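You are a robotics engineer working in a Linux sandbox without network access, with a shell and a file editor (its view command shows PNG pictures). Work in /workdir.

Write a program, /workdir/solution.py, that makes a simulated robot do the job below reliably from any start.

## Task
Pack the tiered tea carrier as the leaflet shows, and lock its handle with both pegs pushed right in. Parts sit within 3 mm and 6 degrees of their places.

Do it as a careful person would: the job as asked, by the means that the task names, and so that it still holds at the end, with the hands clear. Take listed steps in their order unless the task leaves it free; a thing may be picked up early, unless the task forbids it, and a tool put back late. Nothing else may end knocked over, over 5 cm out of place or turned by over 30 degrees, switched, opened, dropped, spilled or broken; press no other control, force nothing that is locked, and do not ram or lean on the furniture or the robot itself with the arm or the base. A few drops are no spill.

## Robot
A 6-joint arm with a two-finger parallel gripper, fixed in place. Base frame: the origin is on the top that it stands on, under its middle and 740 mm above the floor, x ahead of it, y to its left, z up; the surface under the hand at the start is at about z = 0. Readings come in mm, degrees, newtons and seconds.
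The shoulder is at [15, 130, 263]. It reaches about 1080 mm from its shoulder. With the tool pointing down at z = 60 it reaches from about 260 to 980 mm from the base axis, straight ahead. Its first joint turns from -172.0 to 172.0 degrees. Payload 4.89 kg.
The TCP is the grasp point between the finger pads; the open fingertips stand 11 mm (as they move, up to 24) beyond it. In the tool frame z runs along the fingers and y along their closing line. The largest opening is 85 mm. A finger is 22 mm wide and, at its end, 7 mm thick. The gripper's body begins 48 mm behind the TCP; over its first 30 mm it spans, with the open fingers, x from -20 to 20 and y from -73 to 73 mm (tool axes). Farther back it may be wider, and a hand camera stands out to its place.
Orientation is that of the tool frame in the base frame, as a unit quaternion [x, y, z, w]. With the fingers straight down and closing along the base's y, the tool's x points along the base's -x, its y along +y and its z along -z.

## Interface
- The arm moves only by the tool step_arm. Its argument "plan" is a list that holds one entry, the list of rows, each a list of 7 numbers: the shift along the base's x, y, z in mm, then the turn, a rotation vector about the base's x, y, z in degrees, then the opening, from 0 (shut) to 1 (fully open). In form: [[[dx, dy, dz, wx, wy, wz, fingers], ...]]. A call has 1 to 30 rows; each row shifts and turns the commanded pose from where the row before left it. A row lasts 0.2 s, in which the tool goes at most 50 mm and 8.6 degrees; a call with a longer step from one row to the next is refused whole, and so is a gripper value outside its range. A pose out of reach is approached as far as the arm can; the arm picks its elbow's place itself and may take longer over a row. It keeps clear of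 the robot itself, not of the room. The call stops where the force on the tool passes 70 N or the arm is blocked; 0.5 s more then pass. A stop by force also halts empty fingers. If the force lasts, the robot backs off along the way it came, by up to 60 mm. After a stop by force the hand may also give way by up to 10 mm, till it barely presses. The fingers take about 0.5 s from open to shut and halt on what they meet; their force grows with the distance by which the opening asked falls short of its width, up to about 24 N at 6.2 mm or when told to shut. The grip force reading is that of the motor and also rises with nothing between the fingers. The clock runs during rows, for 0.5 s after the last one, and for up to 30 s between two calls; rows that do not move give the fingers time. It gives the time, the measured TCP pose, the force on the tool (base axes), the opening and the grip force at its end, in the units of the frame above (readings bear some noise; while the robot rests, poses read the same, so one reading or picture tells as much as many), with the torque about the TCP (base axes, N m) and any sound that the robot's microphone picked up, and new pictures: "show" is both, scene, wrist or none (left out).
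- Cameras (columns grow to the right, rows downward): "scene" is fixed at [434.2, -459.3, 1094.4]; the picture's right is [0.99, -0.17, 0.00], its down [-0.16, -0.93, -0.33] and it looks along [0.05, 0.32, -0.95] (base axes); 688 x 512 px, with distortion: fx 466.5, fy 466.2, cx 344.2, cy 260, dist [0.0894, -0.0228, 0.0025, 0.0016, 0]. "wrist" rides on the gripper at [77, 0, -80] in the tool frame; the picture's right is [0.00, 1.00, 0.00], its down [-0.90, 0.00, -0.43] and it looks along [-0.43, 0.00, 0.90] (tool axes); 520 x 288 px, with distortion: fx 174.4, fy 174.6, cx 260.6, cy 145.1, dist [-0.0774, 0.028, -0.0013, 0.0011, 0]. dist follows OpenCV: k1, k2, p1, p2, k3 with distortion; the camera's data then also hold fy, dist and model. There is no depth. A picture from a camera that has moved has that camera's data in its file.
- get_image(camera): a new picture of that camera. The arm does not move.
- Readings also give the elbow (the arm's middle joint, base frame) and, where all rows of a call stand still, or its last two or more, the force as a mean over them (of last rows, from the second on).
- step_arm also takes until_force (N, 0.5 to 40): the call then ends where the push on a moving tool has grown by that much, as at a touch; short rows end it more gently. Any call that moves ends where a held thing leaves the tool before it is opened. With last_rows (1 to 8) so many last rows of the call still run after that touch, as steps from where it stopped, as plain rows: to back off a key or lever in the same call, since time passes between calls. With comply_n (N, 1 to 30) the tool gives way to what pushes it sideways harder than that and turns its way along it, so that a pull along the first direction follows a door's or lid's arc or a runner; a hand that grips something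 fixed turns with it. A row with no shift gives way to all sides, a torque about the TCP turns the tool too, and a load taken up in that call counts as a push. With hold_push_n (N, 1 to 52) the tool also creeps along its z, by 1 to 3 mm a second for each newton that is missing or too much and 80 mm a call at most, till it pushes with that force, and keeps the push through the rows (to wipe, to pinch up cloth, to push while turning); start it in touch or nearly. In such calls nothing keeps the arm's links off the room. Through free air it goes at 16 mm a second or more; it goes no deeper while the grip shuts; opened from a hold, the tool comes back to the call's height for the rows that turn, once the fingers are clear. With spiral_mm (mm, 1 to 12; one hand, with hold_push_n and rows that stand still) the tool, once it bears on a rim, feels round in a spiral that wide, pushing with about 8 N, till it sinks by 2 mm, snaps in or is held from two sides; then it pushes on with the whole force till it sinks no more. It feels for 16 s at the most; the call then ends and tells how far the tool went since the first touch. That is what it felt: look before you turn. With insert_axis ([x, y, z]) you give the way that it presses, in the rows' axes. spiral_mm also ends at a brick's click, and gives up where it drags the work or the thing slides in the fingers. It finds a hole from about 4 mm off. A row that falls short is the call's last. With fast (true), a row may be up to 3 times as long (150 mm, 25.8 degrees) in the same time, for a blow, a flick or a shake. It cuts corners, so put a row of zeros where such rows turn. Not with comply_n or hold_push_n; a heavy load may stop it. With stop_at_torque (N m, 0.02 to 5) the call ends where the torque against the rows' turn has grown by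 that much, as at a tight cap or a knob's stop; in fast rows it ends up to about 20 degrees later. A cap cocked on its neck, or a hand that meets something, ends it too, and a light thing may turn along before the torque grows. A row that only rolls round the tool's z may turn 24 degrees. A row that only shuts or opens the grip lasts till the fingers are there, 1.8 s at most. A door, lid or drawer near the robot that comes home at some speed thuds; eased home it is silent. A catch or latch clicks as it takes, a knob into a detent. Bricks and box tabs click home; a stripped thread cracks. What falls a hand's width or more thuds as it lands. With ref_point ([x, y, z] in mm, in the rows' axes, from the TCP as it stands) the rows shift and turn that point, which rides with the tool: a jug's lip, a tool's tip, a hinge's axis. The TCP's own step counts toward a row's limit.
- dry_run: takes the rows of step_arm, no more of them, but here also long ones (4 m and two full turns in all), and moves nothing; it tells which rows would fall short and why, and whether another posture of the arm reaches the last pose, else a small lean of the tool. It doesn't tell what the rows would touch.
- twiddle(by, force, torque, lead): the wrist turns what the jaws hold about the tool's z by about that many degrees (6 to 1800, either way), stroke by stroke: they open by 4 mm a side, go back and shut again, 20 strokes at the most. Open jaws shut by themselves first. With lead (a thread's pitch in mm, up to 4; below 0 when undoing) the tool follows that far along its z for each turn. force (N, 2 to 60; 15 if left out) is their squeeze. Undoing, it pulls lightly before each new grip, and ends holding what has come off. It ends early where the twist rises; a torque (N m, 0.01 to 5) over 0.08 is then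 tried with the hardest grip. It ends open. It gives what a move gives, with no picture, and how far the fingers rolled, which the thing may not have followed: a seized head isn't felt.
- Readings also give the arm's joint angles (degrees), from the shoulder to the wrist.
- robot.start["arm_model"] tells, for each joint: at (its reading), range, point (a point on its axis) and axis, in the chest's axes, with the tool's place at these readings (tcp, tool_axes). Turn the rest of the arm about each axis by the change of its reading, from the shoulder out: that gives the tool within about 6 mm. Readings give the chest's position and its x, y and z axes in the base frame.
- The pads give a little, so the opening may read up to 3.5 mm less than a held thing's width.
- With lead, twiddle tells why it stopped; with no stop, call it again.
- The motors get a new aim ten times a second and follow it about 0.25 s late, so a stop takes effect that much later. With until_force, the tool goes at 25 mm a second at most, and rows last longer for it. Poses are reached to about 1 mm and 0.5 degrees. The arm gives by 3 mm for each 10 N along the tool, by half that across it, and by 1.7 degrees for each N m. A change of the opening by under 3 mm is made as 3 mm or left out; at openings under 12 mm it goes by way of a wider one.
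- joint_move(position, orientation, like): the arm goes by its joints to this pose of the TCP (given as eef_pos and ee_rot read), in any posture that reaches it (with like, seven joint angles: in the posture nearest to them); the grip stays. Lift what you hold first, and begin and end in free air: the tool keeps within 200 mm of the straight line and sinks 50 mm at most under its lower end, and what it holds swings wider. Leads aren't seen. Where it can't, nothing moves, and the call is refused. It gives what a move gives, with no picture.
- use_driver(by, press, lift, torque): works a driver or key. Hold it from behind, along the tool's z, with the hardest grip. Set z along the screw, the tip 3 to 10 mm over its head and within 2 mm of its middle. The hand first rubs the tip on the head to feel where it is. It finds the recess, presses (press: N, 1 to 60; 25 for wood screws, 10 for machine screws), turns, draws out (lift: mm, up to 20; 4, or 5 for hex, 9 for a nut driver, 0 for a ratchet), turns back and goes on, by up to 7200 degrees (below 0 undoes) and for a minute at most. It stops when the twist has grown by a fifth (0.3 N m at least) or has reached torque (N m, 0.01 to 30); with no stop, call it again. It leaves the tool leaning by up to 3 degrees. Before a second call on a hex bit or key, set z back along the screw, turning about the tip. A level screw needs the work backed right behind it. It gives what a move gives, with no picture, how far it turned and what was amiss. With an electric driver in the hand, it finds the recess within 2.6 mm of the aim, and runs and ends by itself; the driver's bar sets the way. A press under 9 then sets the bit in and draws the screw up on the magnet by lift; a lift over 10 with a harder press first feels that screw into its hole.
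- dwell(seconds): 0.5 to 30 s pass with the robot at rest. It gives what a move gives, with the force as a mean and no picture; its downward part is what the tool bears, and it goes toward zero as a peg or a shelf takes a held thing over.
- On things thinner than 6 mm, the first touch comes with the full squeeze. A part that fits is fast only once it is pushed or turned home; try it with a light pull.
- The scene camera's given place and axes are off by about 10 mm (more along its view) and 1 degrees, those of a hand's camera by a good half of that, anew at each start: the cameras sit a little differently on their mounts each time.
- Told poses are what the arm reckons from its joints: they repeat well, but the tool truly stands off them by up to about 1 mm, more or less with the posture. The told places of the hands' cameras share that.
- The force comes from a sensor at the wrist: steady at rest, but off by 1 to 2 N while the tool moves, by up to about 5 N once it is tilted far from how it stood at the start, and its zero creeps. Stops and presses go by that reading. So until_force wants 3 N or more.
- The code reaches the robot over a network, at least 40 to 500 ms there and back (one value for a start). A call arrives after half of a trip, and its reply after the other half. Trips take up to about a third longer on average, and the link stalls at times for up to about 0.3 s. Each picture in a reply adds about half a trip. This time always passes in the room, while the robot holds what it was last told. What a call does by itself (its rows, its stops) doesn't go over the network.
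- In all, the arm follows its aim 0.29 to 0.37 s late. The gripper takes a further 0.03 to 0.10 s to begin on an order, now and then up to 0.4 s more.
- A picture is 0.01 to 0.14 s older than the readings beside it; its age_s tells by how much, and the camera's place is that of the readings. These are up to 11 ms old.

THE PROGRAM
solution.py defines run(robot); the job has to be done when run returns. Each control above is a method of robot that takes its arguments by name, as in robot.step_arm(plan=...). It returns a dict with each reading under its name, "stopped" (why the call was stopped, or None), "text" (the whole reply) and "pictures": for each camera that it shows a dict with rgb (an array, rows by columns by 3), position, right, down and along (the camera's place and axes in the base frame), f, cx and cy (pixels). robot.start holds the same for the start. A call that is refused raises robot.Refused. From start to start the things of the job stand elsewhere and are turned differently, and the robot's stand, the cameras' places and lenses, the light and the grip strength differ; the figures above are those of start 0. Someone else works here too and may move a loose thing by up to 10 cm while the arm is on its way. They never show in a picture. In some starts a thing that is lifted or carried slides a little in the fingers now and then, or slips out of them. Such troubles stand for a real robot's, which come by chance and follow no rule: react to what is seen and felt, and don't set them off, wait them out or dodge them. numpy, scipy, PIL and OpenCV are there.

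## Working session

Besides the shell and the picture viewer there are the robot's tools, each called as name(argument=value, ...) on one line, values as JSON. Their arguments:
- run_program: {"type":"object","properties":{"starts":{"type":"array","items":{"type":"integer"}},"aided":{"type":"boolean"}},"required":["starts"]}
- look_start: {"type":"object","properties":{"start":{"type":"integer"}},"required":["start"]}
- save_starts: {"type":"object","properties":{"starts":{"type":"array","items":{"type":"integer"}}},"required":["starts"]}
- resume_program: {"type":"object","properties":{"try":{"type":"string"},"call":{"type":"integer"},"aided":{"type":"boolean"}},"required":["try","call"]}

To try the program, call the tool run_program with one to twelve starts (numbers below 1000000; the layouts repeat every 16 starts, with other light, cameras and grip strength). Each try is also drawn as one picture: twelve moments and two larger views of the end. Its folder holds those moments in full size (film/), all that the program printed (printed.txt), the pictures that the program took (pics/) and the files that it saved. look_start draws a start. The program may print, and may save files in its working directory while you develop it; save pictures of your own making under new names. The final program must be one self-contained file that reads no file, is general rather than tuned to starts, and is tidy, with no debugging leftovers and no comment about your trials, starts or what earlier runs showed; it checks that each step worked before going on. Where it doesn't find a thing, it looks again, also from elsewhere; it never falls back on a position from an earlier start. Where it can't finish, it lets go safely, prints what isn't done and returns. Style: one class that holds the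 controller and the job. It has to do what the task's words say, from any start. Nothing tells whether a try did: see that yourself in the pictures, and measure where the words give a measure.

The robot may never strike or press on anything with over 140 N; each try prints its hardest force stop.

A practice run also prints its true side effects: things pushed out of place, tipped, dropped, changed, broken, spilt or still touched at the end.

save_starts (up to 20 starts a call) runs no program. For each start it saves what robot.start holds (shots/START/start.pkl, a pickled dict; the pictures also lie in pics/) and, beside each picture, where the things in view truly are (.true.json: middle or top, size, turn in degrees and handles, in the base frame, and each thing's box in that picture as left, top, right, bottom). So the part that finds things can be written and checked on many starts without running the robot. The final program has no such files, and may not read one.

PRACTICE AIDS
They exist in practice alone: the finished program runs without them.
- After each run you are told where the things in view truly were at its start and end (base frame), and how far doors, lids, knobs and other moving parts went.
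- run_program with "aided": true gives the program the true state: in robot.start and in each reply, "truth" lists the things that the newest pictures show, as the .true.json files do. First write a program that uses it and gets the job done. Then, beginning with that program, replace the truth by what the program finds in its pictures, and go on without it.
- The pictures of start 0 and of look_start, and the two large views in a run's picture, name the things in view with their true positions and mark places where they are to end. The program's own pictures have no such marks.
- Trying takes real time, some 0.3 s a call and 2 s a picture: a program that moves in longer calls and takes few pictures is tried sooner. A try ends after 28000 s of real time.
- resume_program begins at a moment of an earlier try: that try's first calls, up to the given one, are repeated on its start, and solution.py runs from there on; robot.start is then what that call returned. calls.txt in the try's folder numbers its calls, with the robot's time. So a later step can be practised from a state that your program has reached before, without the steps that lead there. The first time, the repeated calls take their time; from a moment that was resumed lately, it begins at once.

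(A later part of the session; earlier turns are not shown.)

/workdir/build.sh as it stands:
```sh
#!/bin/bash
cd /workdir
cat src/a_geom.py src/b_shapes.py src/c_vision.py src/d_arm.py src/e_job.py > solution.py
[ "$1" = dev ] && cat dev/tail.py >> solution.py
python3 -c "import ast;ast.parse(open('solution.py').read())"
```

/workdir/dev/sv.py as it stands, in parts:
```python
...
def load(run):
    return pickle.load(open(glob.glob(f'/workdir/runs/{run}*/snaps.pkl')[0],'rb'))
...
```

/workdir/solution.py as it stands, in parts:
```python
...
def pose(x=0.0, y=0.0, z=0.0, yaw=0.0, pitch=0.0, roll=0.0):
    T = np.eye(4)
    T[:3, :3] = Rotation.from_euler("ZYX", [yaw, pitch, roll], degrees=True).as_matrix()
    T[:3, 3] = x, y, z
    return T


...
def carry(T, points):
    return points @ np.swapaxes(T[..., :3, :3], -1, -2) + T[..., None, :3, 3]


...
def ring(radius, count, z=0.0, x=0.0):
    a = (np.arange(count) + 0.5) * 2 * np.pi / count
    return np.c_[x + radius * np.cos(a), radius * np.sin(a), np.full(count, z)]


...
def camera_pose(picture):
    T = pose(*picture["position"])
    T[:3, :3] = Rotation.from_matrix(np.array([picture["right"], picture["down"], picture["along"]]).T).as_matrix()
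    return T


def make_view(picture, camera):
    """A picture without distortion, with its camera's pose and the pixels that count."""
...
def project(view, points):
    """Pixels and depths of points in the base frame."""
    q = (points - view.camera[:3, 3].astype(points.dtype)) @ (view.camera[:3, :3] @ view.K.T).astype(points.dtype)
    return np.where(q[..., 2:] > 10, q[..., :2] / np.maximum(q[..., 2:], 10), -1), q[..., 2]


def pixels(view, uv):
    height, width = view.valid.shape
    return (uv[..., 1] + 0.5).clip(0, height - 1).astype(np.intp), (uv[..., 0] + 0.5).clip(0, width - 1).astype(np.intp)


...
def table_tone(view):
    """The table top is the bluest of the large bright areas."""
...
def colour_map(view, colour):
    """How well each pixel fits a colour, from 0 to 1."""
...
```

run_program(starts=[410000,421001,432002,443003,454004,465005,476006,487007,498008,509009,520010,531011])

```text
start 410000: the program ran to its end; ended at 648 s after 242 calls; force stops 0; side effects: none; picture: runs/054_start410000/film.png
truly, at the start (base frame, mm): carrier frame middle [523.0, -25.0, 84.0], turned 46.0 degrees; caddy tier middle [413.0, 185.0, 26.0], turned -90.0 degrees; green tea caddy middle [337.0, -29.0, 17.0], turned -76.0 degrees; yellow tea caddy middle [260.0, 300.0, 17.0], turned 5.0 degrees; cup tier middle [218.0, 104.0, 26.0], turned -40.0 degrees; tasting cup middle [729.0, -485.0, 17.0], turned 174.0 degrees; tasting cup middle [691.0, -370.0, 17.0], turned -95.0 degrees; tasting cup middle [798.0, -224.0, 17.0], turned 94.0 degrees; carrier lid middle [719.0, -125.0, 16.0], turned 136.0 degrees; carrier handle middle [317.0, -134.0, 26.0], turned 133.0 degrees; locking peg middle [458.0, -195.0, 10.0], turned 52.0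 degrees; locking peg middle [533.0, -196.0, 10.0], turned -171.0 degrees
truly, at the end (base frame, mm): carrier frame middle [521.0, -27.0, 84.0], turned 46.0 degrees; caddy tier middle [521.0, -26.0, 39.0], turned -134.0 degrees; cup tier middle [521.0, -26.0, 85.0], turned -134.0 degrees; carrier lid middle [521.0, -26.0, 121.0], turned -134.0 degrees; carrier handle middle [521.0, -27.0, 165.0], turned 46.0 degrees; locking peg middle [460.0, -91.0, 161.0], turned -134.0 degrees; locking peg middle [583.0, 37.0, 161.0], turned 46.0 degrees; tea carrier leaflet middle [850.0, 45.0, 133.0], turned -49.0 degrees

start 421001: the program ran to its end; ended at 637 s after 235 calls; force stops 0; side effects: none; picture: runs/054_start421001/film.png
truly, at the start (base frame, mm): carrier frame middle [701.0, -173.0, 84.0], turned -54.0 degrees; caddy tier middle [566.0, 44.0, 26.0], turned -12.0 degrees; green tea caddy middle [289.0, 133.0, 17.0], turned -165.0 degrees; yellow tea caddy middle [422.0, 186.0, 17.0], turned 63.0 degrees; cup tier middle [249.0, -52.0, 26.0], turned -27.0 degrees; tasting cup middle [500.0, -305.0, 17.0], turned 56.0 degrees; tasting cup middle [913.0, -482.0, 17.0], turned 102.0 degrees; tasting cup middle [548.0, -468.0, 17.0], turned 17.0 degrees; carrier lid middle [828.0, -355.0, 16.0], turned -124.0 degrees; carrier handle middle [376.0, -377.0, 26.0], turned 151.0 degrees; locking peg middle [550.0, -189.0, 10.0], turned -132.0 degrees; locking peg middle [653.0, -470.0, 10.0], turned 22.0 degrees
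truly, at the end (base frame, mm): carrier frame middle [701.0, -173.0, 84.0], turned -54.0 degrees; caddy tier middle [701.0, -174.0, 39.0], turned -54.0 degrees; cup tier middle [701.0, -173.0, 85.0], turned -54.0 degrees; carrier lid middle [701.0, -173.0, 121.0], turned -54.0 degrees; carrier handle middle [701.0, -173.0, 165.0], turned 126.0 degrees; locking peg middle [753.0, -245.0, 161.0], turned -54.0 degrees; locking peg middle [649.0, -102.0, 161.0], turned 126.0 degrees; tea carrier leaflet middle [950.0, -112.0, 133.0], turned -43.0 degrees

start 432002: the program ran to its end; ended at 698 s after 255 calls; force stops 0; side effects: none; picture: runs/054_start432002/film.png
truly, at the start (base frame, mm): carrier frame middle [526.0, -50.0, 84.0], turned 37.0 degrees; caddy tier middle [454.0, 126.0, 26.0], turned -149.0 degrees; green tea caddy middle [168.0, 248.0, 17.0], turned 143.0 degrees; yellow tea caddy middle [416.0, 263.0, 17.0], turned -148.0 degrees; cup tier middle [234.0, -16.0, 26.0], turned -41.0 degrees; tasting cup middle [624.0, -353.0, 17.0], turned 40.0 degrees; tasting cup middle [749.0, -434.0, 17.0], turned 125.0 degrees; tasting cup middle [804.0, -327.0, 17.0], turned 40.0 degrees; carrier lid middle [755.0, -155.0, 16.0], turned -118.0 degrees; carrier handle middle [460.0, -197.0, 26.0], turned -50.0 degrees; locking peg middle [583.0, -157.0, 10.0], turned 28.0 degrees; locking peg middle [644.0, -276.0, 10.0], turned -114.0 degrees
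truly, at the end (base frame, mm): carrier frame middle [530.0, -47.0, 84.0], turned 37.0 degrees; caddy tier middle [530.0, -47.0, 39.0], turned 37.0 degrees; cup tier middle [530.0, -46.0, 85.0], turned -143.0 degrees; carrier lid middle [530.0, -46.0, 121.0], turned 37.0 degrees; carrier handle middle [530.0, -47.0, 165.0], turned -143.0 degrees; locking peg middle [460.0, -101.0, 161.0], turned -143.0 degrees; locking peg middle [601.0, 7.0, 161.0], turned 37.0 degrees; tea carrier leaflet middle [909.0, -5.0, 133.0], turned -45.0 degrees

start 443003: the program ran to its end; ended at 648 s after 237 calls; force stops 0; side effects: none; picture: runs/054_start443003/film.png
truly, at the start (base frame, mm): carrier frame middle [378.0, 370.0, 84.0], turned 98.0 degrees; caddy tier middle [150.0, 360.0, 26.0], turned 2.0 degrees; green tea caddy middle [-45.0, 277.0, 17.0], turned 85.0 degrees; yellow tea caddy middle [301.0, 548.0, 17.0], turned 138.0 degrees; cup tier middle [124.0, 194.0, 26.0], turned 17.0 degrees; tasting cup middle [557.0, -19.0, 17.0], turned -173.0 degrees; tasting cup middle [871.0, 255.0, 17.0], turned 61.0 degrees; tasting cup middle [508.0, 236.0, 17.0], turned 177.0 degrees; carrier lid middle [808.0, 412.0, 16.0], turned -103.0 degrees; carrier handle middle [366.0, 101.0, 26.0], turned 126.0 degrees; locking peg middle [573.0, 265.0, 10.0], turned 178.0 degrees; locking peg middle [645.0, 353.0, 10.0], turned -30.0 degrees
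truly, at the end (base frame, mm): carrier frame middle [378.0, 371.0, 84.0], turned 98.0 degrees; caddy tier middle [378.0, 371.0, 39.0], turned 99.0 degrees; cup tier middle [378.0, 371.0, 85.0], turned 99.0 degrees; carrier lid middle [378.0, 371.0, 121.0], turned 99.0 degrees; carrier handle middle [378.0, 370.0, 165.0], turned -81.0 degrees; locking peg middle [391.0, 283.0, 161.0], turned -82.0 degrees; locking peg middle [365.0, 458.0, 161.0], turned 98.0 degrees; tea carrier leaflet middle [647.0, 638.0, 133.0], turned -1.0 degrees

start 454004: the program ran to its end; ended at 630 s after 239 calls; force stops 0; side effects: none; picture: runs/054_start454004/film.png
truly, at the start (base frame, mm): carrier frame middle [543.0, 62.0, 84.0], turned 145.0 degrees; caddy tier middle [351.0, 172.0, 26.0], turned -109.0 degrees; green tea caddy middle [231.0, 262.0, 17.0], turned -46.0 degrees; yellow tea caddy middle [196.0, 378.0, 17.0], turned -78.0 degrees; cup tier middle [248.0, -25.0, 26.0], turned -29.0 degrees; tasting cup middle [639.0, -411.0, 17.0], turned -139.0 degrees; tasting cup middle [766.0, -393.0, 17.0], turned -90.0 degrees; tasting cup middle [824.0, -341.0, 17.0], turned 43.0 degrees; carrier lid middle [685.0, -106.0, 16.0], turned 85.0 degrees; carrier handle middle [389.0, -279.0, 26.0], turned 127.0 degrees; locking peg middle [554.0, -251.0, 10.0], turned 178.0 degrees; locking peg middle [617.0, -335.0, 10.0], turned -8.0 degrees
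truly, at the end (base frame, mm): carrier frame middle [542.0, 63.0, 84.0], turned 145.0 degrees; caddy tier middle [542.0, 64.0, 39.0], turned 145.0 degrees; cup tier middle [542.0, 63.0, 85.0], turned -35.0 degrees; carrier lid middle [542.0, 63.0, 121.0], turned -35.0 degrees; carrier handle middle [541.0, 63.0, 165.0], turned 145.0 degrees; locking peg middle [614.0, 12.0, 161.0], turned -35.0 degrees; locking peg middle [469.0, 114.0, 161.0], turned 145.0 degrees

start 465005: the program ran to its end; ended at 644 s after 253 calls; force stops 0; side effects: none; picture: runs/054_start465005/film.png
truly, at the start (base frame, mm): carrier frame middle [467.0, -342.0, 84.0], turned -95.0 degrees; caddy tier middle [655.0, -527.0, 26.0], turned -60.0 degrees; green tea caddy middle [821.0, -413.0, 17.0], turned 68.0 degrees; yellow tea caddy middle [939.0, -293.0, 17.0], turned 61.0 degrees; cup tier middle [743.0, -192.0, 26.0], turned -171.0 degrees; tasting cup middle [350.0, -196.0, 17.0], turned 61.0 degrees; tasting cup middle [131.0, -292.0, 17.0], turned 116.0 degrees; tasting cup middle [249.0, -384.0, 17.0], turned -86.0 degrees; carrier lid middle [293.0, -59.0, 16.0], turned 179.0 degrees; carrier handle middle [509.0, -132.0, 26.0], turned 24.0 degrees; locking peg middle [359.0, -333.0, 10.0], turned 106.0 degrees; locking peg middle [269.0, -325.0, 10.0], turned 77.0 degrees; tea carrier leaflet middle [257.0, -561.0, 133.0], turned 180.0 degrees
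truly, at the end (base frame, mm): carrier frame middle [467.0, -341.0, 84.0], turned -95.0 degrees; caddy tier middle [467.0, -341.0, 39.0], turned -94.0 degrees; cup tier middle [467.0, -341.0, 85.0], turned -94.0 degrees; carrier lid middle [467.0, -340.0, 121.0], turned -94.0 degrees; carrier handle middle [466.0, -341.0, 165.0], turned -95.0 degrees; locking peg middle [475.0, -253.0, 161.0], turned 85.0 degrees; locking peg middle [460.0, -429.0, 161.0], turned -95.0 degrees

start 476006: the program ran to its end; ended at 679 s after 251 calls; force stops 0; side effects: none; picture: runs/054_start476006/film.png
truly, at the start (base frame, mm): carrier frame middle [473.0, 367.0, 84.0], turned 83.0 degrees; caddy tier middle [244.0, 446.0, 26.0], turned -174.0 degrees; green tea caddy middle [124.0, 200.0, 17.0], turned 142.0 degrees; yellow tea caddy middle [67.0, 375.0, 17.0], turned -99.0 degrees; cup tier middle [279.0, 215.0, 26.0], turned -14.0 degrees; tasting cup middle [894.0, 280.0, 17.0], turned 61.0 degrees; tasting cup middle [949.0, 419.0, 17.0], turned 121.0 degrees; tasting cup middle [704.0, 191.0, 17.0], turned -18.0 degrees; carrier lid middle [736.0, 363.0, 16.0], turned -156.0 degrees; carrier handle middle [568.0, 154.0, 26.0], turned 137.0 degrees; locking peg middle [596.0, 396.0, 10.0], turned -76.0 degrees; locking peg middle [786.0, 241.0, 10.0], turned -86.0 degrees
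truly, at the end (base frame, mm): carrier frame middle [507.0, 426.0, 84.0], turned 82.0 degrees; caddy tier middle [507.0, 426.0, 39.0], turned -98.0 degrees; cup tier middle [508.0, 425.0, 85.0], turned 82.0 degrees; carrier lid middle [508.0, 425.0, 121.0], turned -98.0 degrees; carrier handle middle [507.0, 426.0, 165.0], turned -98.0 degrees; locking peg middle [495.0, 338.0, 161.0], turned -98.0 degrees; locking peg middle [519.0, 513.0, 161.0], turned 82.0 degrees; tea carrier leaflet middle [805.0, 638.0, 133.0], turned -5.0 degrees

start 487007: the program ran to its end; ended at 638 s after 241 calls; force stops 0; side effects: none; picture: runs/054_start487007/film.png
truly, at the start (base frame, mm): carrier frame middle [434.0, 298.0, 84.0], turned -34.0 degrees; caddy tier middle [197.0, 303.0, 26.0], turned -3.0 degrees; green tea caddy middle [0.0, 160.0, 17.0], turned -102.0 degrees; yellow tea caddy middle [163.0, 418.0, 17.0], turned 12.0 degrees; cup tier middle [202.0, 102.0, 26.0], turned -10.0 degrees; tasting cup middle [600.0, 36.0, 17.0], turned 164.0 degrees; tasting cup middle [949.0, 106.0, 17.0], turned 38.0 degrees; tasting cup middle [538.0, 443.0, 17.0], turned 176.0 degrees; carrier lid middle [737.0, 256.0, 16.0], turned -162.0 degrees; carrier handle middle [428.0, 46.0, 26.0], turned 2.0 degrees; locking peg middle [590.0, 198.0, 10.0], turned -137.0 degrees; locking peg middle [844.0, 102.0, 10.0], turned 151.0 degrees; tea carrier leaflet middle [616.0, 593.0, 133.0], turned -3.0 degrees
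truly, at the end (base frame, mm): carrier frame middle [434.0, 299.0, 84.0], turned -34.0 degrees; caddy tier middle [434.0, 299.0, 39.0], turned 147.0 degrees; cup tier middle [434.0, 299.0, 85.0], turned 147.0 degrees; carrier lid middle [434.0, 299.0, 121.0], turned 146.0 degrees; carrier handle middle [434.0, 300.0, 165.0], turned 146.0 degrees; locking peg middle [508.0, 250.0, 161.0], turned -34.0 degrees; locking peg middle [360.0, 348.0, 161.0], turned 146.0 degrees; tea carrier leaflet middle [616.0, 593.0, 133.0], turned -3.0 degrees

start 498008: the program ran to its end; ended at 659 s after 231 calls; force stops 0; side effects: none; picture: runs/054_start498008/film.png
truly, at the start (base frame, mm): carrier frame middle [497.0, 329.0, 84.0], turned -140.0 degrees; caddy tier middle [210.0, 520.0, 26.0], turned -119.0 degrees; green tea caddy middle [61.0, 342.0, 17.0], turned -7.0 degrees; yellow tea caddy middle [61.0, 465.0, 17.0], turned -73.0 degrees; cup tier middle [229.0, 228.0, 26.0], turned -23.0 degrees; tasting cup middle [812.0, 146.0, 17.0], turned -125.0 degrees; tasting cup middle [880.0, 295.0, 17.0], turned 162.0 degrees; tasting cup middle [563.0, 69.0, 17.0], turned -153.0 degrees; carrier lid middle [718.0, 331.0, 16.0], turned -93.0 degrees; carrier handle middle [391.0, 74.0, 26.0], turned 12.0 degrees; locking peg middle [624.0, 191.0, 10.0], turned -174.0 degrees; locking peg middle [736.0, 133.0, 10.0], turned -61.0 degrees
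truly, at the end (base frame, mm): carrier frame middle [498.0, 329.0, 84.0], turned -140.0 degrees; caddy tier middle [499.0, 329.0, 39.0], turned -140.0 degrees; cup tier middle [498.0, 328.0, 85.0], turned 40.0 degrees; carrier lid middle [498.0, 328.0, 121.0], turned -140.0 degrees; carrier handle middle [498.0, 328.0, 165.0], turned 40.0 degrees; locking peg middle [430.0, 273.0, 161.0], turned -140.0 degrees; locking peg middle [566.0, 386.0, 161.0], turned 40.0 degrees; tea carrier leaflet middle [629.0, 627.0, 133.0], turned -3.0 degrees

start 509009: the program ran to its end; ended at 686 s after 243 calls; force stops 0; side effects: none; picture: runs/054_start509009/film.png
truly, at the start (base frame, mm): carrier frame middle [527.0, 391.0, 84.0], turned 30.0 degrees; caddy tier middle [240.0, 387.0, 26.0], turned 86.0 degrees; green tea caddy middle [-42.0, 260.0, 17.0], turned 19.0 degrees; yellow tea caddy middle [30.0, 341.0, 17.0], turned -3.0 degrees; cup tier middle [157.0, 185.0, 26.0], turned -25.0 degrees; tasting cup middle [773.0, 337.0, 17.0], turned -111.0 degrees; tasting cup middle [925.0, 361.0, 17.0], turned -128.0 degrees; tasting cup middle [825.0, 417.0, 17.0], turned 147.0 degrees; carrier lid middle [689.0, 97.0, 16.0], turned -67.0 degrees; carrier handle middle [420.0, 154.0, 26.0], turned -149.0 degrees; locking peg middle [704.0, 324.0, 10.0], turned -111.0 degrees; locking peg middle [710.0, 247.0, 10.0], turned -103.0 degrees
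truly, at the end (base frame, mm): carrier frame middle [527.0, 391.0, 84.0], turned 30.0 degrees; caddy tier middle [527.0, 391.0, 39.0], turned 30.0 degrees; cup tier middle [527.0, 390.0, 85.0], turned -150.0 degrees; carrier lid middle [526.0, 390.0, 121.0], turned -150.0 degrees; carrier handle middle [527.0, 391.0, 165.0], turned -150.0 degrees; locking peg middle [450.0, 347.0, 161.0], turned -150.0 degrees; locking peg middle [603.0, 435.0, 161.0], turned 30.0 degrees; tea carrier leaflet middle [716.0, 623.0, 133.0], turned 4.0 degrees

start 520010: the program ran to its end; ended at 660 s after 244 calls; force stops 0; side effects: none; picture: runs/054_start520010/film.png
truly, at the start (base frame, mm): carrier frame middle [657.0, 384.0, 84.0], turned 85.0 degrees; caddy tier middle [303.0, 432.0, 26.0], turned -130.0 degrees; green tea caddy middle [-6.0, 252.0, 17.0], turned -24.0 degrees; yellow tea caddy middle [33.0, 354.0, 17.0], turned 132.0 degrees; cup tier middle [206.0, 172.0, 26.0], turned -25.0 degrees; tasting cup middle [871.0, 12.0, 17.0], turned 20.0 degrees; tasting cup middle [853.0, 318.0, 17.0], turned -140.0 degrees; tasting cup middle [910.0, 200.0, 17.0], turned -65.0 degrees; carrier lid middle [671.0, 36.0, 16.0], turned -162.0 degrees; carrier handle middle [479.0, 149.0, 26.0], turned 76.0 degrees; locking peg middle [635.0, 178.0, 10.0], turned -100.0 degrees; locking peg middle [791.0, 281.0, 10.0], turned 59.0 degrees
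truly, at the end (base frame, mm): carrier frame middle [657.0, 384.0, 84.0], turned 85.0 degrees; caddy tier middle [657.0, 385.0, 39.0], turned 86.0 degrees; cup tier middle [657.0, 385.0, 85.0], turned 86.0 degrees; carrier lid middle [657.0, 385.0, 121.0], turned 85.0 degrees; carrier handle middle [657.0, 384.0, 165.0], turned 85.0 degrees; locking peg middle [650.0, 296.0, 161.0], turned -95.0 degrees; locking peg middle [664.0, 472.0, 161.0], turned 85.0 degrees; tea carrier leaflet middle [749.0, 611.0, 133.0], turned 1.0 degrees

start 531011: the program ran to its end; ended at 771 s after 290 calls; force stops 0; side effects: none; picture: runs/054_start531011/film.png
truly, at the start (base frame, mm): carrier frame middle [483.0, 305.0, 84.0], turned 133.0 degrees; caddy tier middle [251.0, 415.0, 26.0], turned -170.0 degrees; green tea caddy middle [-31.0, 213.0, 17.0], turned -30.0 degrees; yellow tea caddy middle [6.0, 314.0, 17.0], turned -121.0 degrees; cup tier middle [237.0, 195.0, 26.0], turned -30.0 degrees; tasting cup middle [677.0, 466.0, 17.0], turned 163.0 degrees; tasting cup middle [893.0, 194.0, 17.0], turned -128.0 degrees; tasting cup middle [686.0, 56.0, 17.0], turned 2.0 degrees; carrier lid middle [902.0, 412.0, 16.0], turned 141.0 degrees; carrier handle middle [524.0, 101.0, 26.0], turned -5.0 degrees; locking peg middle [719.0, 378.0, 10.0], turned -27.0 degrees; locking peg middle [813.0, 231.0, 10.0], turned 99.0 degrees
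truly, at the end (base frame, mm): carrier frame middle [483.0, 304.0, 84.0], turned 134.0 degrees; caddy tier middle [483.0, 305.0, 39.0], turned 134.0 degrees; cup tier middle [483.0, 306.0, 85.0], turned -46.0 degrees; carrier lid middle [483.0, 305.0, 121.0], turned -46.0 degrees; carrier handle middle [483.0, 305.0, 165.0], turned -46.0 degrees; locking peg middle [544.0, 241.0, 161.0], turned -46.0 degrees; locking peg middle [422.0, 368.0, 161.0], turned 134.0 degrees
```

```bash
cd /workdir/runs; for d in 054_*; do echo "$d: $(cat $d/printed.txt | head -2) $(ls $d | tr '\n' ' ') $(ls $d/pics | wc -l)"; done; head -30 054_start531011/calls.txt | cut -c1-220; ls 054_start531011/pics | head -20
```

```text
054_start410000:  calls.txt film film.png pics printed.txt solution.py  158
054_start421001:  calls.txt film film.png pics printed.txt solution.py  154
054_start432002:  calls.txt film film.png pics printed.txt solution.py  166
054_start443003:  calls.txt film film.png pics printed.txt solution.py  156
054_start454004:  calls.txt film film.png pics printed.txt solution.py  156
054_start465005:  calls.txt film film.png pics printed.txt solution.py  166
054_start476006:  calls.txt film film.png pics printed.txt solution.py  166
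054_start487007:  calls.txt film film.png pics printed.txt solution.py  156
054_start498008:  calls.txt film film.png pics printed.txt solution.py  156
054_start509009:  calls.txt film film.png pics printed.txt solution.py  158
054_start520010:  calls.txt film film.png pics printed.txt solution.py  162
054_start531011:  calls.txt film film.png pics printed.txt solution.py  186
1 0.2 s dry_run
2 3.3 s step_arm
3 3.8 s dry_run
4 7.7 s step_arm
5 8.2 s dry_run
6 12.2 s step_arm
7 12.6 s dry_run
8 17.4 s step_arm
9 17.8 s dry_run
10 23.7 s step_arm
11 24.2 s dry_run
12 28.5 s step_arm
13 39.6 s get_image
14 56.5 s dry_run
15 63.5 s step_arm
16 69.2 s step_arm
17 70.2 s dry_run
18 77.1 s step_arm
19 81.5 s step_arm
20 82.0 s dry_run
21 86.9 s step_arm
22 87.5 s dry_run
23 92.4 s step_arm
24 93.0 s dry_run
25 97.9 s step_arm
26 112.5 s dry_run
27 116.8 s step_arm
28 119.5 s step_arm
29 122.9 s step_arm
30 124.5 s step_arm
000_scene.json
000_scene.png
000_wrist.json
000_wrist.png
002_wrist.json
002_wrist.png
004_wrist.json
004_wrist.png
007_wrist.json
007_wrist.png
009_wrist.json
009_wrist.png
012_wrist.json
012_wrist.png
015_wrist.json
015_wrist.png
016_scene.json
016_scene.png
021_wrist.json
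021_wrist.png
```

View /workdir/runs/054_start476006/film.png

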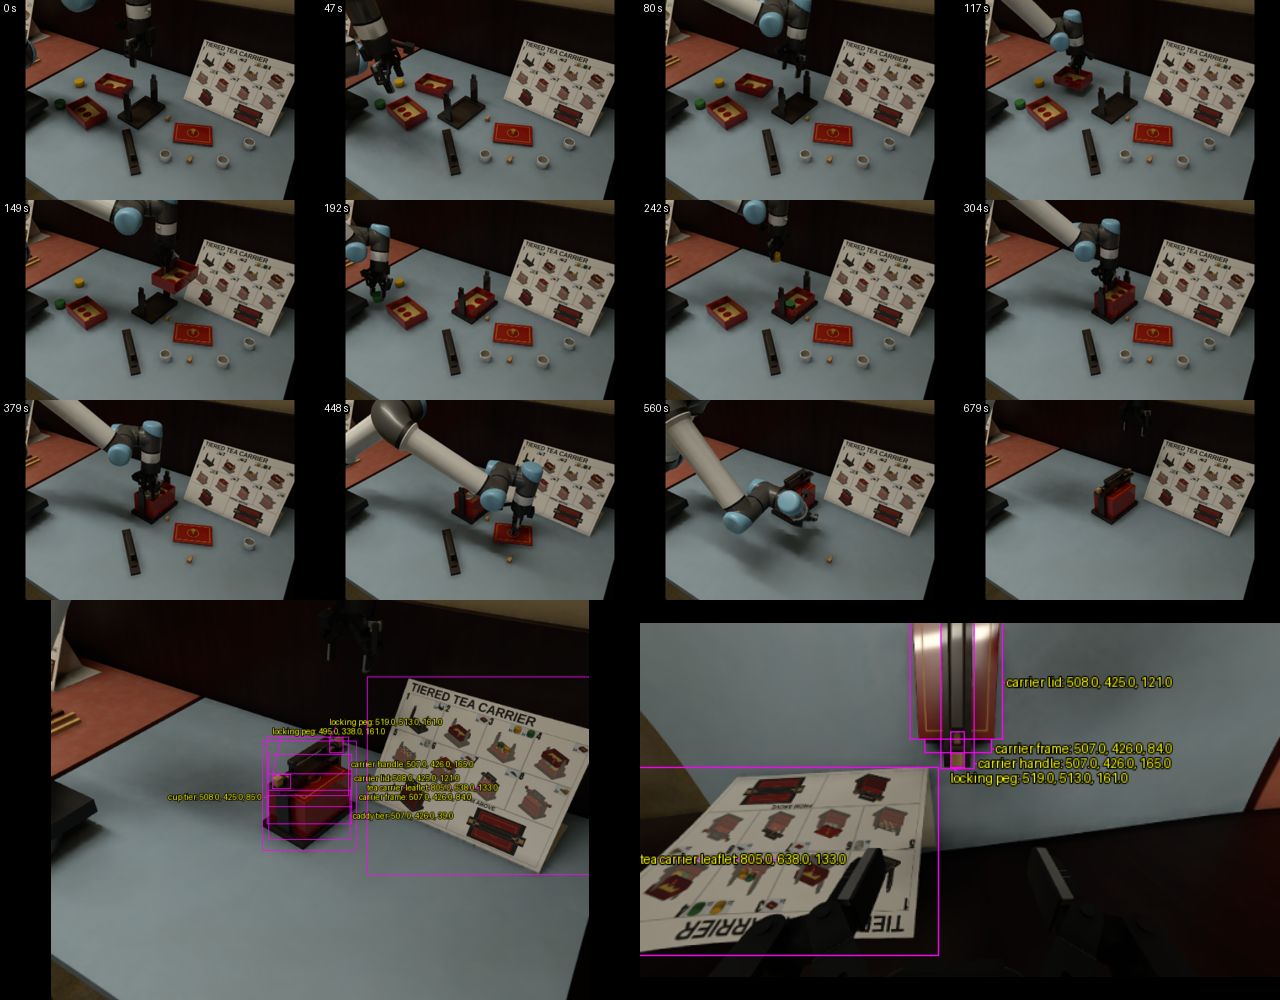

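```bash
cd /workdir; cat runs/054_start531011/pics/021_wrist.json; cat > dev/inside.py <<'E'
import sys,glob,json,re
exec(open('/workdir/solution.py').read())
def views(d):
    for j in sorted(glob.glob(d+'/pics/*_wrist.json')):
        p=json.load(open(j)); p['rgb']=cv2.imread(j[:-4]+'png')[...,::-1]
        v=make_view(p,camera_pose(p)); v.name=j[-14:-11]; yield v
def best(d,F):
    V=list(views(d)); tab=np.median([table_tone(v) for v in V[1:7]],axis=0); out=[]
    for v in V: v.table=tab
    def sc(v,col,x,z,r):
        at=pixels(v,project(v,carry(F,ring(r,12,z,x)))[0]); return colour_map(v,col)[at].mean()
    near=[v for v in V if np.linalg.norm(v.camera[:3,3]-F[:3,3]-[0,0,80])<330]
    a=[max(min(sc(v,'green',-34*s,55,15),sc(v,'yellow',34*s,55,15)) for s in (1,-1)) for v in near]
    b=[min(sc(v,'white',x,100,12) for x in (-47,0,47)) for v in near]
    for s,z in ((a,55),(b,100)):
        s=np.array(s); v=near[np.where(s>0.6*s.max())[0][-1]]
        uv,dep=project(v,carry(F,np.array([[0,0,z]],float))); k=2*80*dep[0]/v.K[0,0]/110
        k=200/(2*105*v.K[0,0]/dep[0]); A=np.c_[k*np.eye(2),100-k*uv[0]]
        im=cv2.warpAffine(v.rgb,A,(200,200),flags=cv2.INTER_CUBIC)[...,::-1]; im=(im*min(2.2,150/np.percentile(im,85))).clip(0,255).astype(np.uint8).copy()
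        cv2.putText(im,d.split('start')[-1]+' '+v.name,(3,13),0,0.45,(0,255,255),1); out.append(im)
    return out
ims=[]
for a in sys.argv[2:]:
    s,x,y,yaw=a.split(','); ims+=best(f'/workdir/runs/{sys.argv[1]}_start{s}',pose(float(x),float(y),0,float(yaw)))
while len(ims)%6: ims.append(0*ims[0])
cv2.imwrite('/workdir/v/inside.png',np.vstack([np.hstack(ims[i:i+6]) for i in range(0,len(ims),6)]))
E
python3 dev/inside.py 054 410000,523,-25,46 421001,701,-173,-54 432002,526,-50,37 443003,378,370,98 454004,543,62,145 465005,467,-342,-95 476006,507,426,82 487007,434,298,-34 498008,497,329,-140 509009,527,391,30 520010,657,384,85 531011,483,305,133
```

```text
{"position": [780.3, 465.5, 379.9], "right": [-0.1336, -0.9911, 0.001], "down": [-0.9639, 0.1301, 0.2323], "along": [-0.2304, 0.0301, -0.9727], "f": 174.4, "cx": 260.6, "cy": 145.1, "fy": 174.6, "dist": [-0.0774, 0.028, -0.0013, 0.0011, 0], "model": "radial", "age_s": 0.113}
```

View /workdir/v/inside.png

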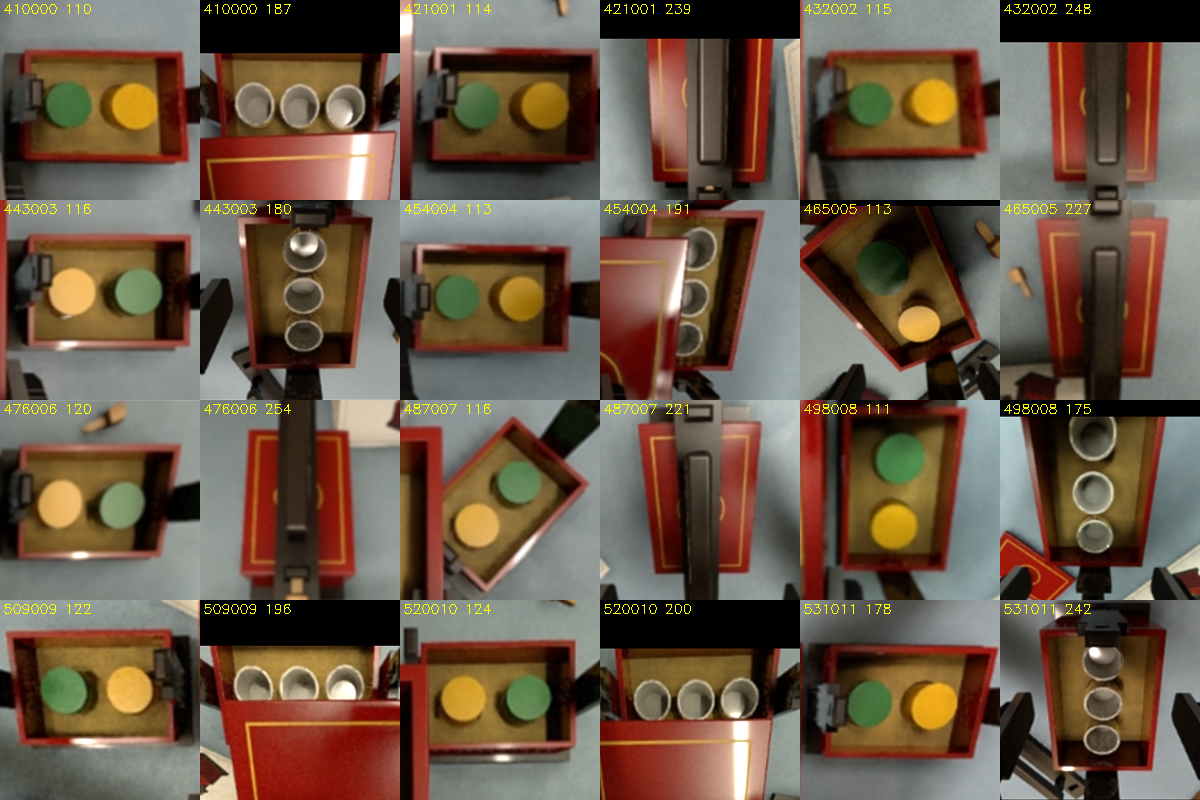

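```bash
cd /workdir; sed -i "s/    b=\[min(sc(v,'white',x,100,12) for x in (-47,0,47)) for v in near\]/    g=lambda v: max(colour_map(v,'gold')[pixels(v,project(v,carry(F,lattice((-45,-25,0,25,45),[y],[73])))[0])].mean() for y in (-33,33))\n    b=[min(sc(v,'white',x,100,12) for x in (-47,0,47))*(g(v)>0.55) for v in near]/" dev/inside.py; python3 dev/inside.py 054 421001,701,-173,-54 432002,526,-50,37 465005,467,-342,-95 476006,507,426,82 487007,434,298,-34; cd runs; for d in 054_*; do echo $d $(grep -c get_image $d/calls.txt) $(wc -l < $d/calls.txt); done; sed 's/^[0-9]* [0-9.]* s //' 054_start531011/calls.txt | sort | uniq -c
```

```text
054_start410000 1 242
054_start421001 1 235
054_start432002 1 255
054_start443003 1 237
054_start454004 1 239
054_start465005 1 253
054_start476006 1 251
054_start487007 1 241
054_start498008 1 231
054_start509009 1 243
054_start520010 1 244
054_start531011 1 290
     55 dry_run
      1 get_image
    234 step_arm
```

View /workdir/v/inside.png

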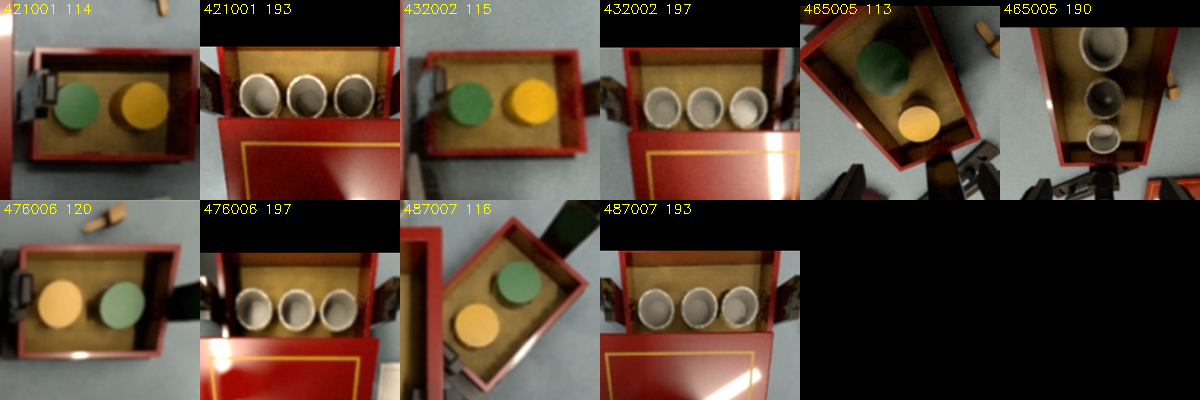

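```bash
cd /workdir; cat > dev/cs.py <<'E'
import sys,glob,cv2,numpy as np
d,a,b=sys.argv[1],int(sys.argv[2]),int(sys.argv[3]); ims=[]
for f in sorted(glob.glob(f'/workdir/runs/{d}/pics/*_wrist.png')):
    n=int(f[-13:-10])
    if a<=n<=b:
        im=cv2.resize(cv2.imread(f),(260,144),interpolation=cv2.INTER_AREA); im=(im*min(2,150/np.percentile(im,85))).clip(0,255).astype(np.uint8)
        cv2.putText(im,str(n),(3,13),0,0.45,(0,255,255),1); ims.append(im)
while len(ims)%6: ims.append(0*ims[0])
cv2.imwrite(sys.argv[4],np.vstack([np.hstack(ims[i:i+6]) for i in range(0,len(ims),6)]))
E
python3 dev/cs.py 054_start531011 36 182 v/c1.png; python3 dev/cs.py 054_start432002 180 400 v/c2.png;  python3 dev/cs.py 054_start465005 36 400 v/c3.png
```

```text
(no output)
```

View /workdir/v/c1.png

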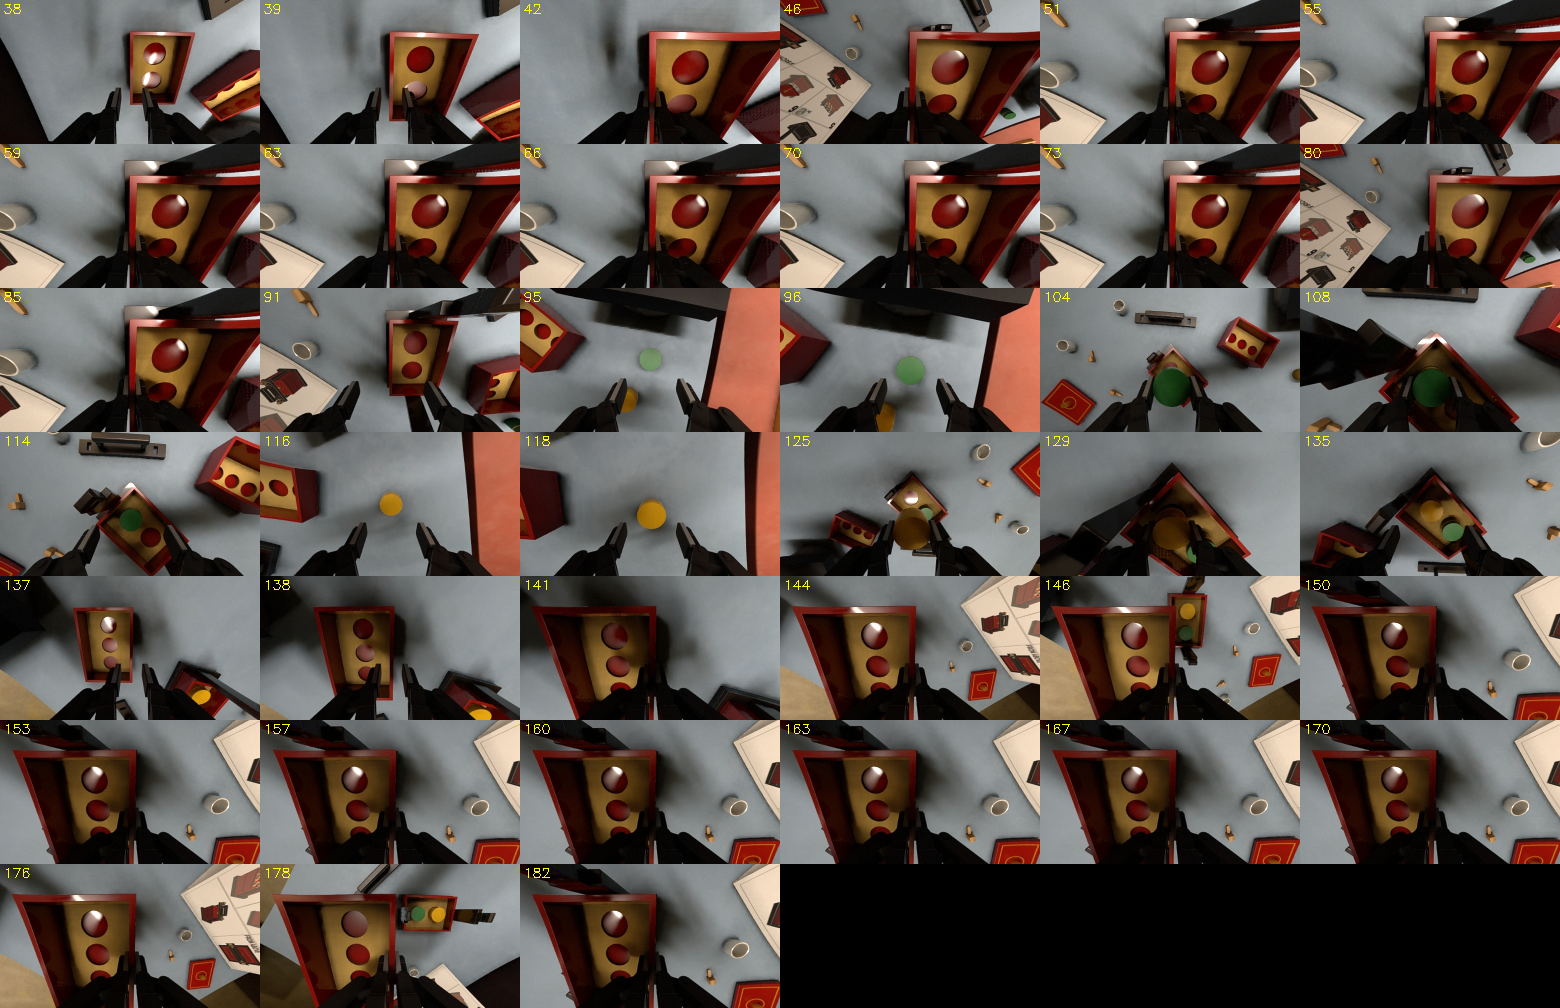

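View /workdir/v/c2.png

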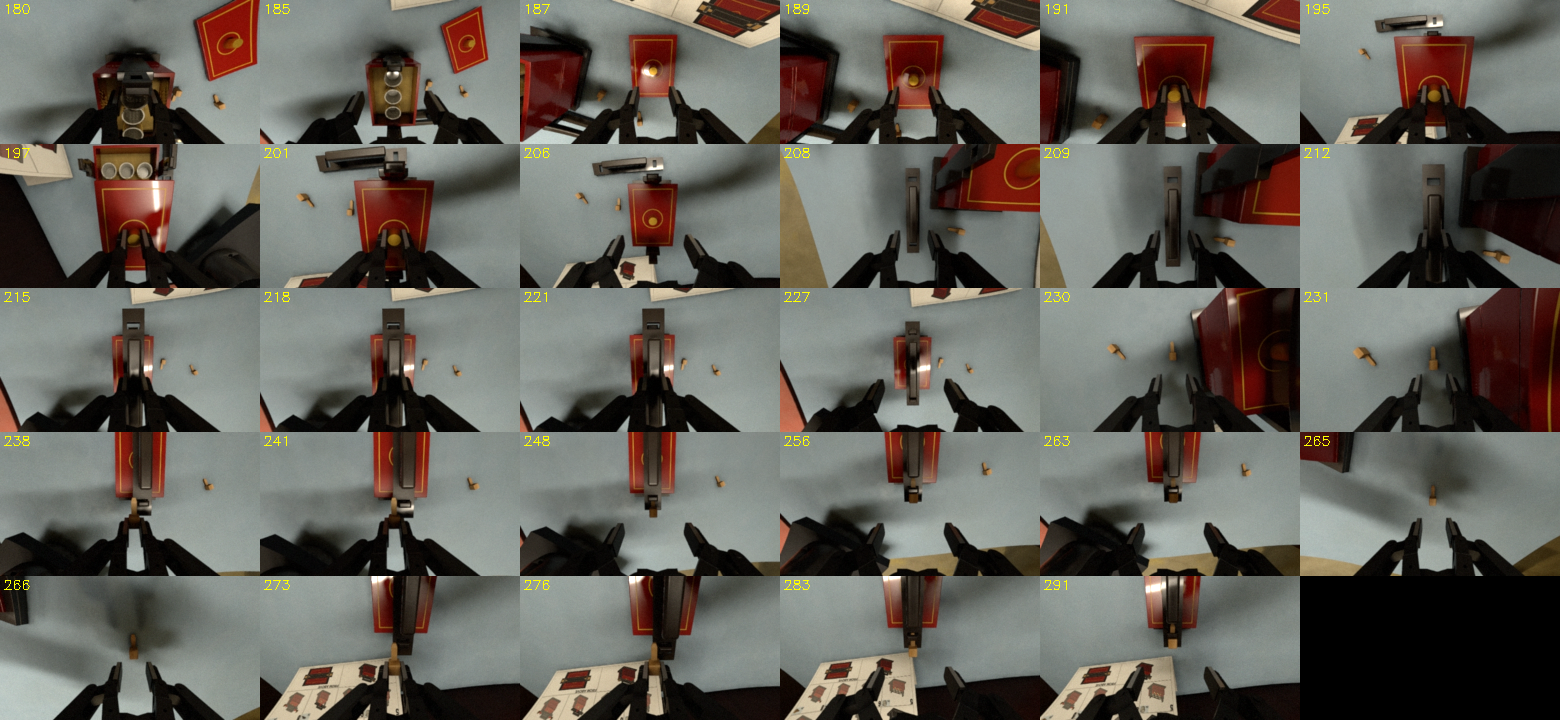

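View /workdir/v/c3.png

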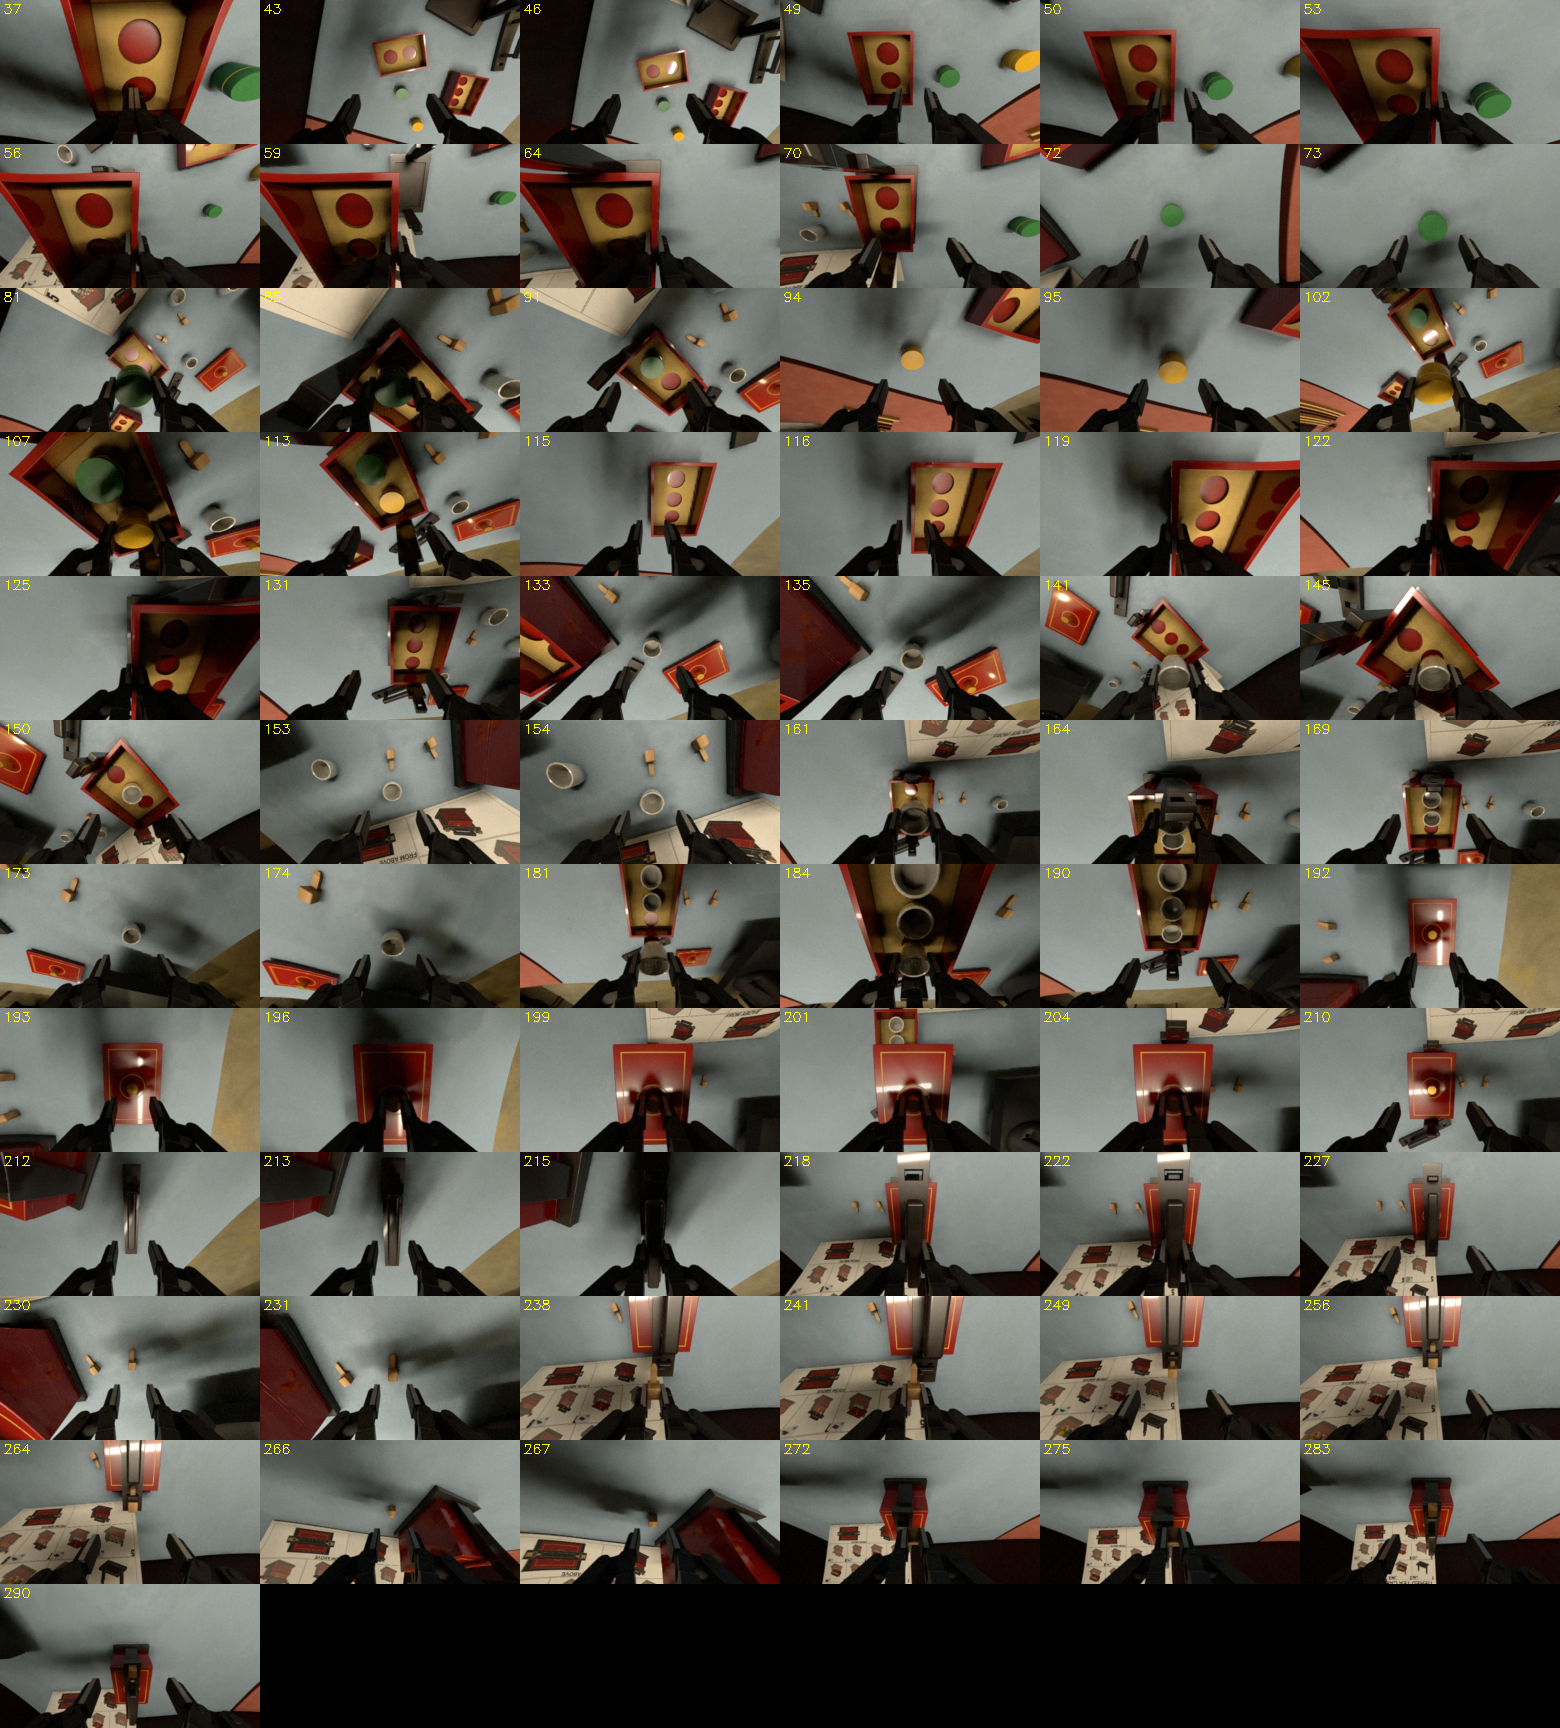

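```bash
cd /workdir; ./build.sh dev
```

```text
(no output)
```

run_program(starts=[531011])

```text
start 531011: the program ran to its end; ended at 700 s after 247 calls; force stops 0; side effects: none; picture: runs/055_start531011/film.png
truly, at the start (base frame, mm): carrier frame middle [483.0, 305.0, 84.0], turned 133.0 degrees; caddy tier middle [251.0, 415.0, 26.0], turned -170.0 degrees; green tea caddy middle [-31.0, 213.0, 17.0], turned -30.0 degrees; yellow tea caddy middle [6.0, 314.0, 17.0], turned -121.0 degrees; cup tier middle [237.0, 195.0, 26.0], turned -30.0 degrees; tasting cup middle [677.0, 466.0, 17.0], turned 163.0 degrees; tasting cup middle [893.0, 194.0, 17.0], turned -128.0 degrees; tasting cup middle [686.0, 56.0, 17.0], turned 2.0 degrees; carrier lid middle [902.0, 412.0, 16.0], turned 141.0 degrees; carrier handle middle [524.0, 101.0, 26.0], turned -5.0 degrees; locking peg middle [719.0, 378.0, 10.0], turned -27.0 degrees; locking peg middle [813.0, 231.0, 10.0], turned 99.0 degrees
truly, at the end (base frame, mm): carrier frame middle [484.0, 303.0, 84.0], turned 134.0 degrees; caddy tier middle [484.0, 304.0, 39.0], turned 134.0 degrees; cup tier middle [484.0, 304.0, 85.0], turned -46.0 degrees; carrier lid middle [484.0, 303.0, 121.0], turned -46.0 degrees; carrier handle middle [484.0, 304.0, 165.0], turned 133.0 degrees; locking peg middle [545.0, 239.0, 161.0], turned -46.0 degrees; locking peg middle [423.0, 368.0, 161.0], turned 133.0 degrees
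```

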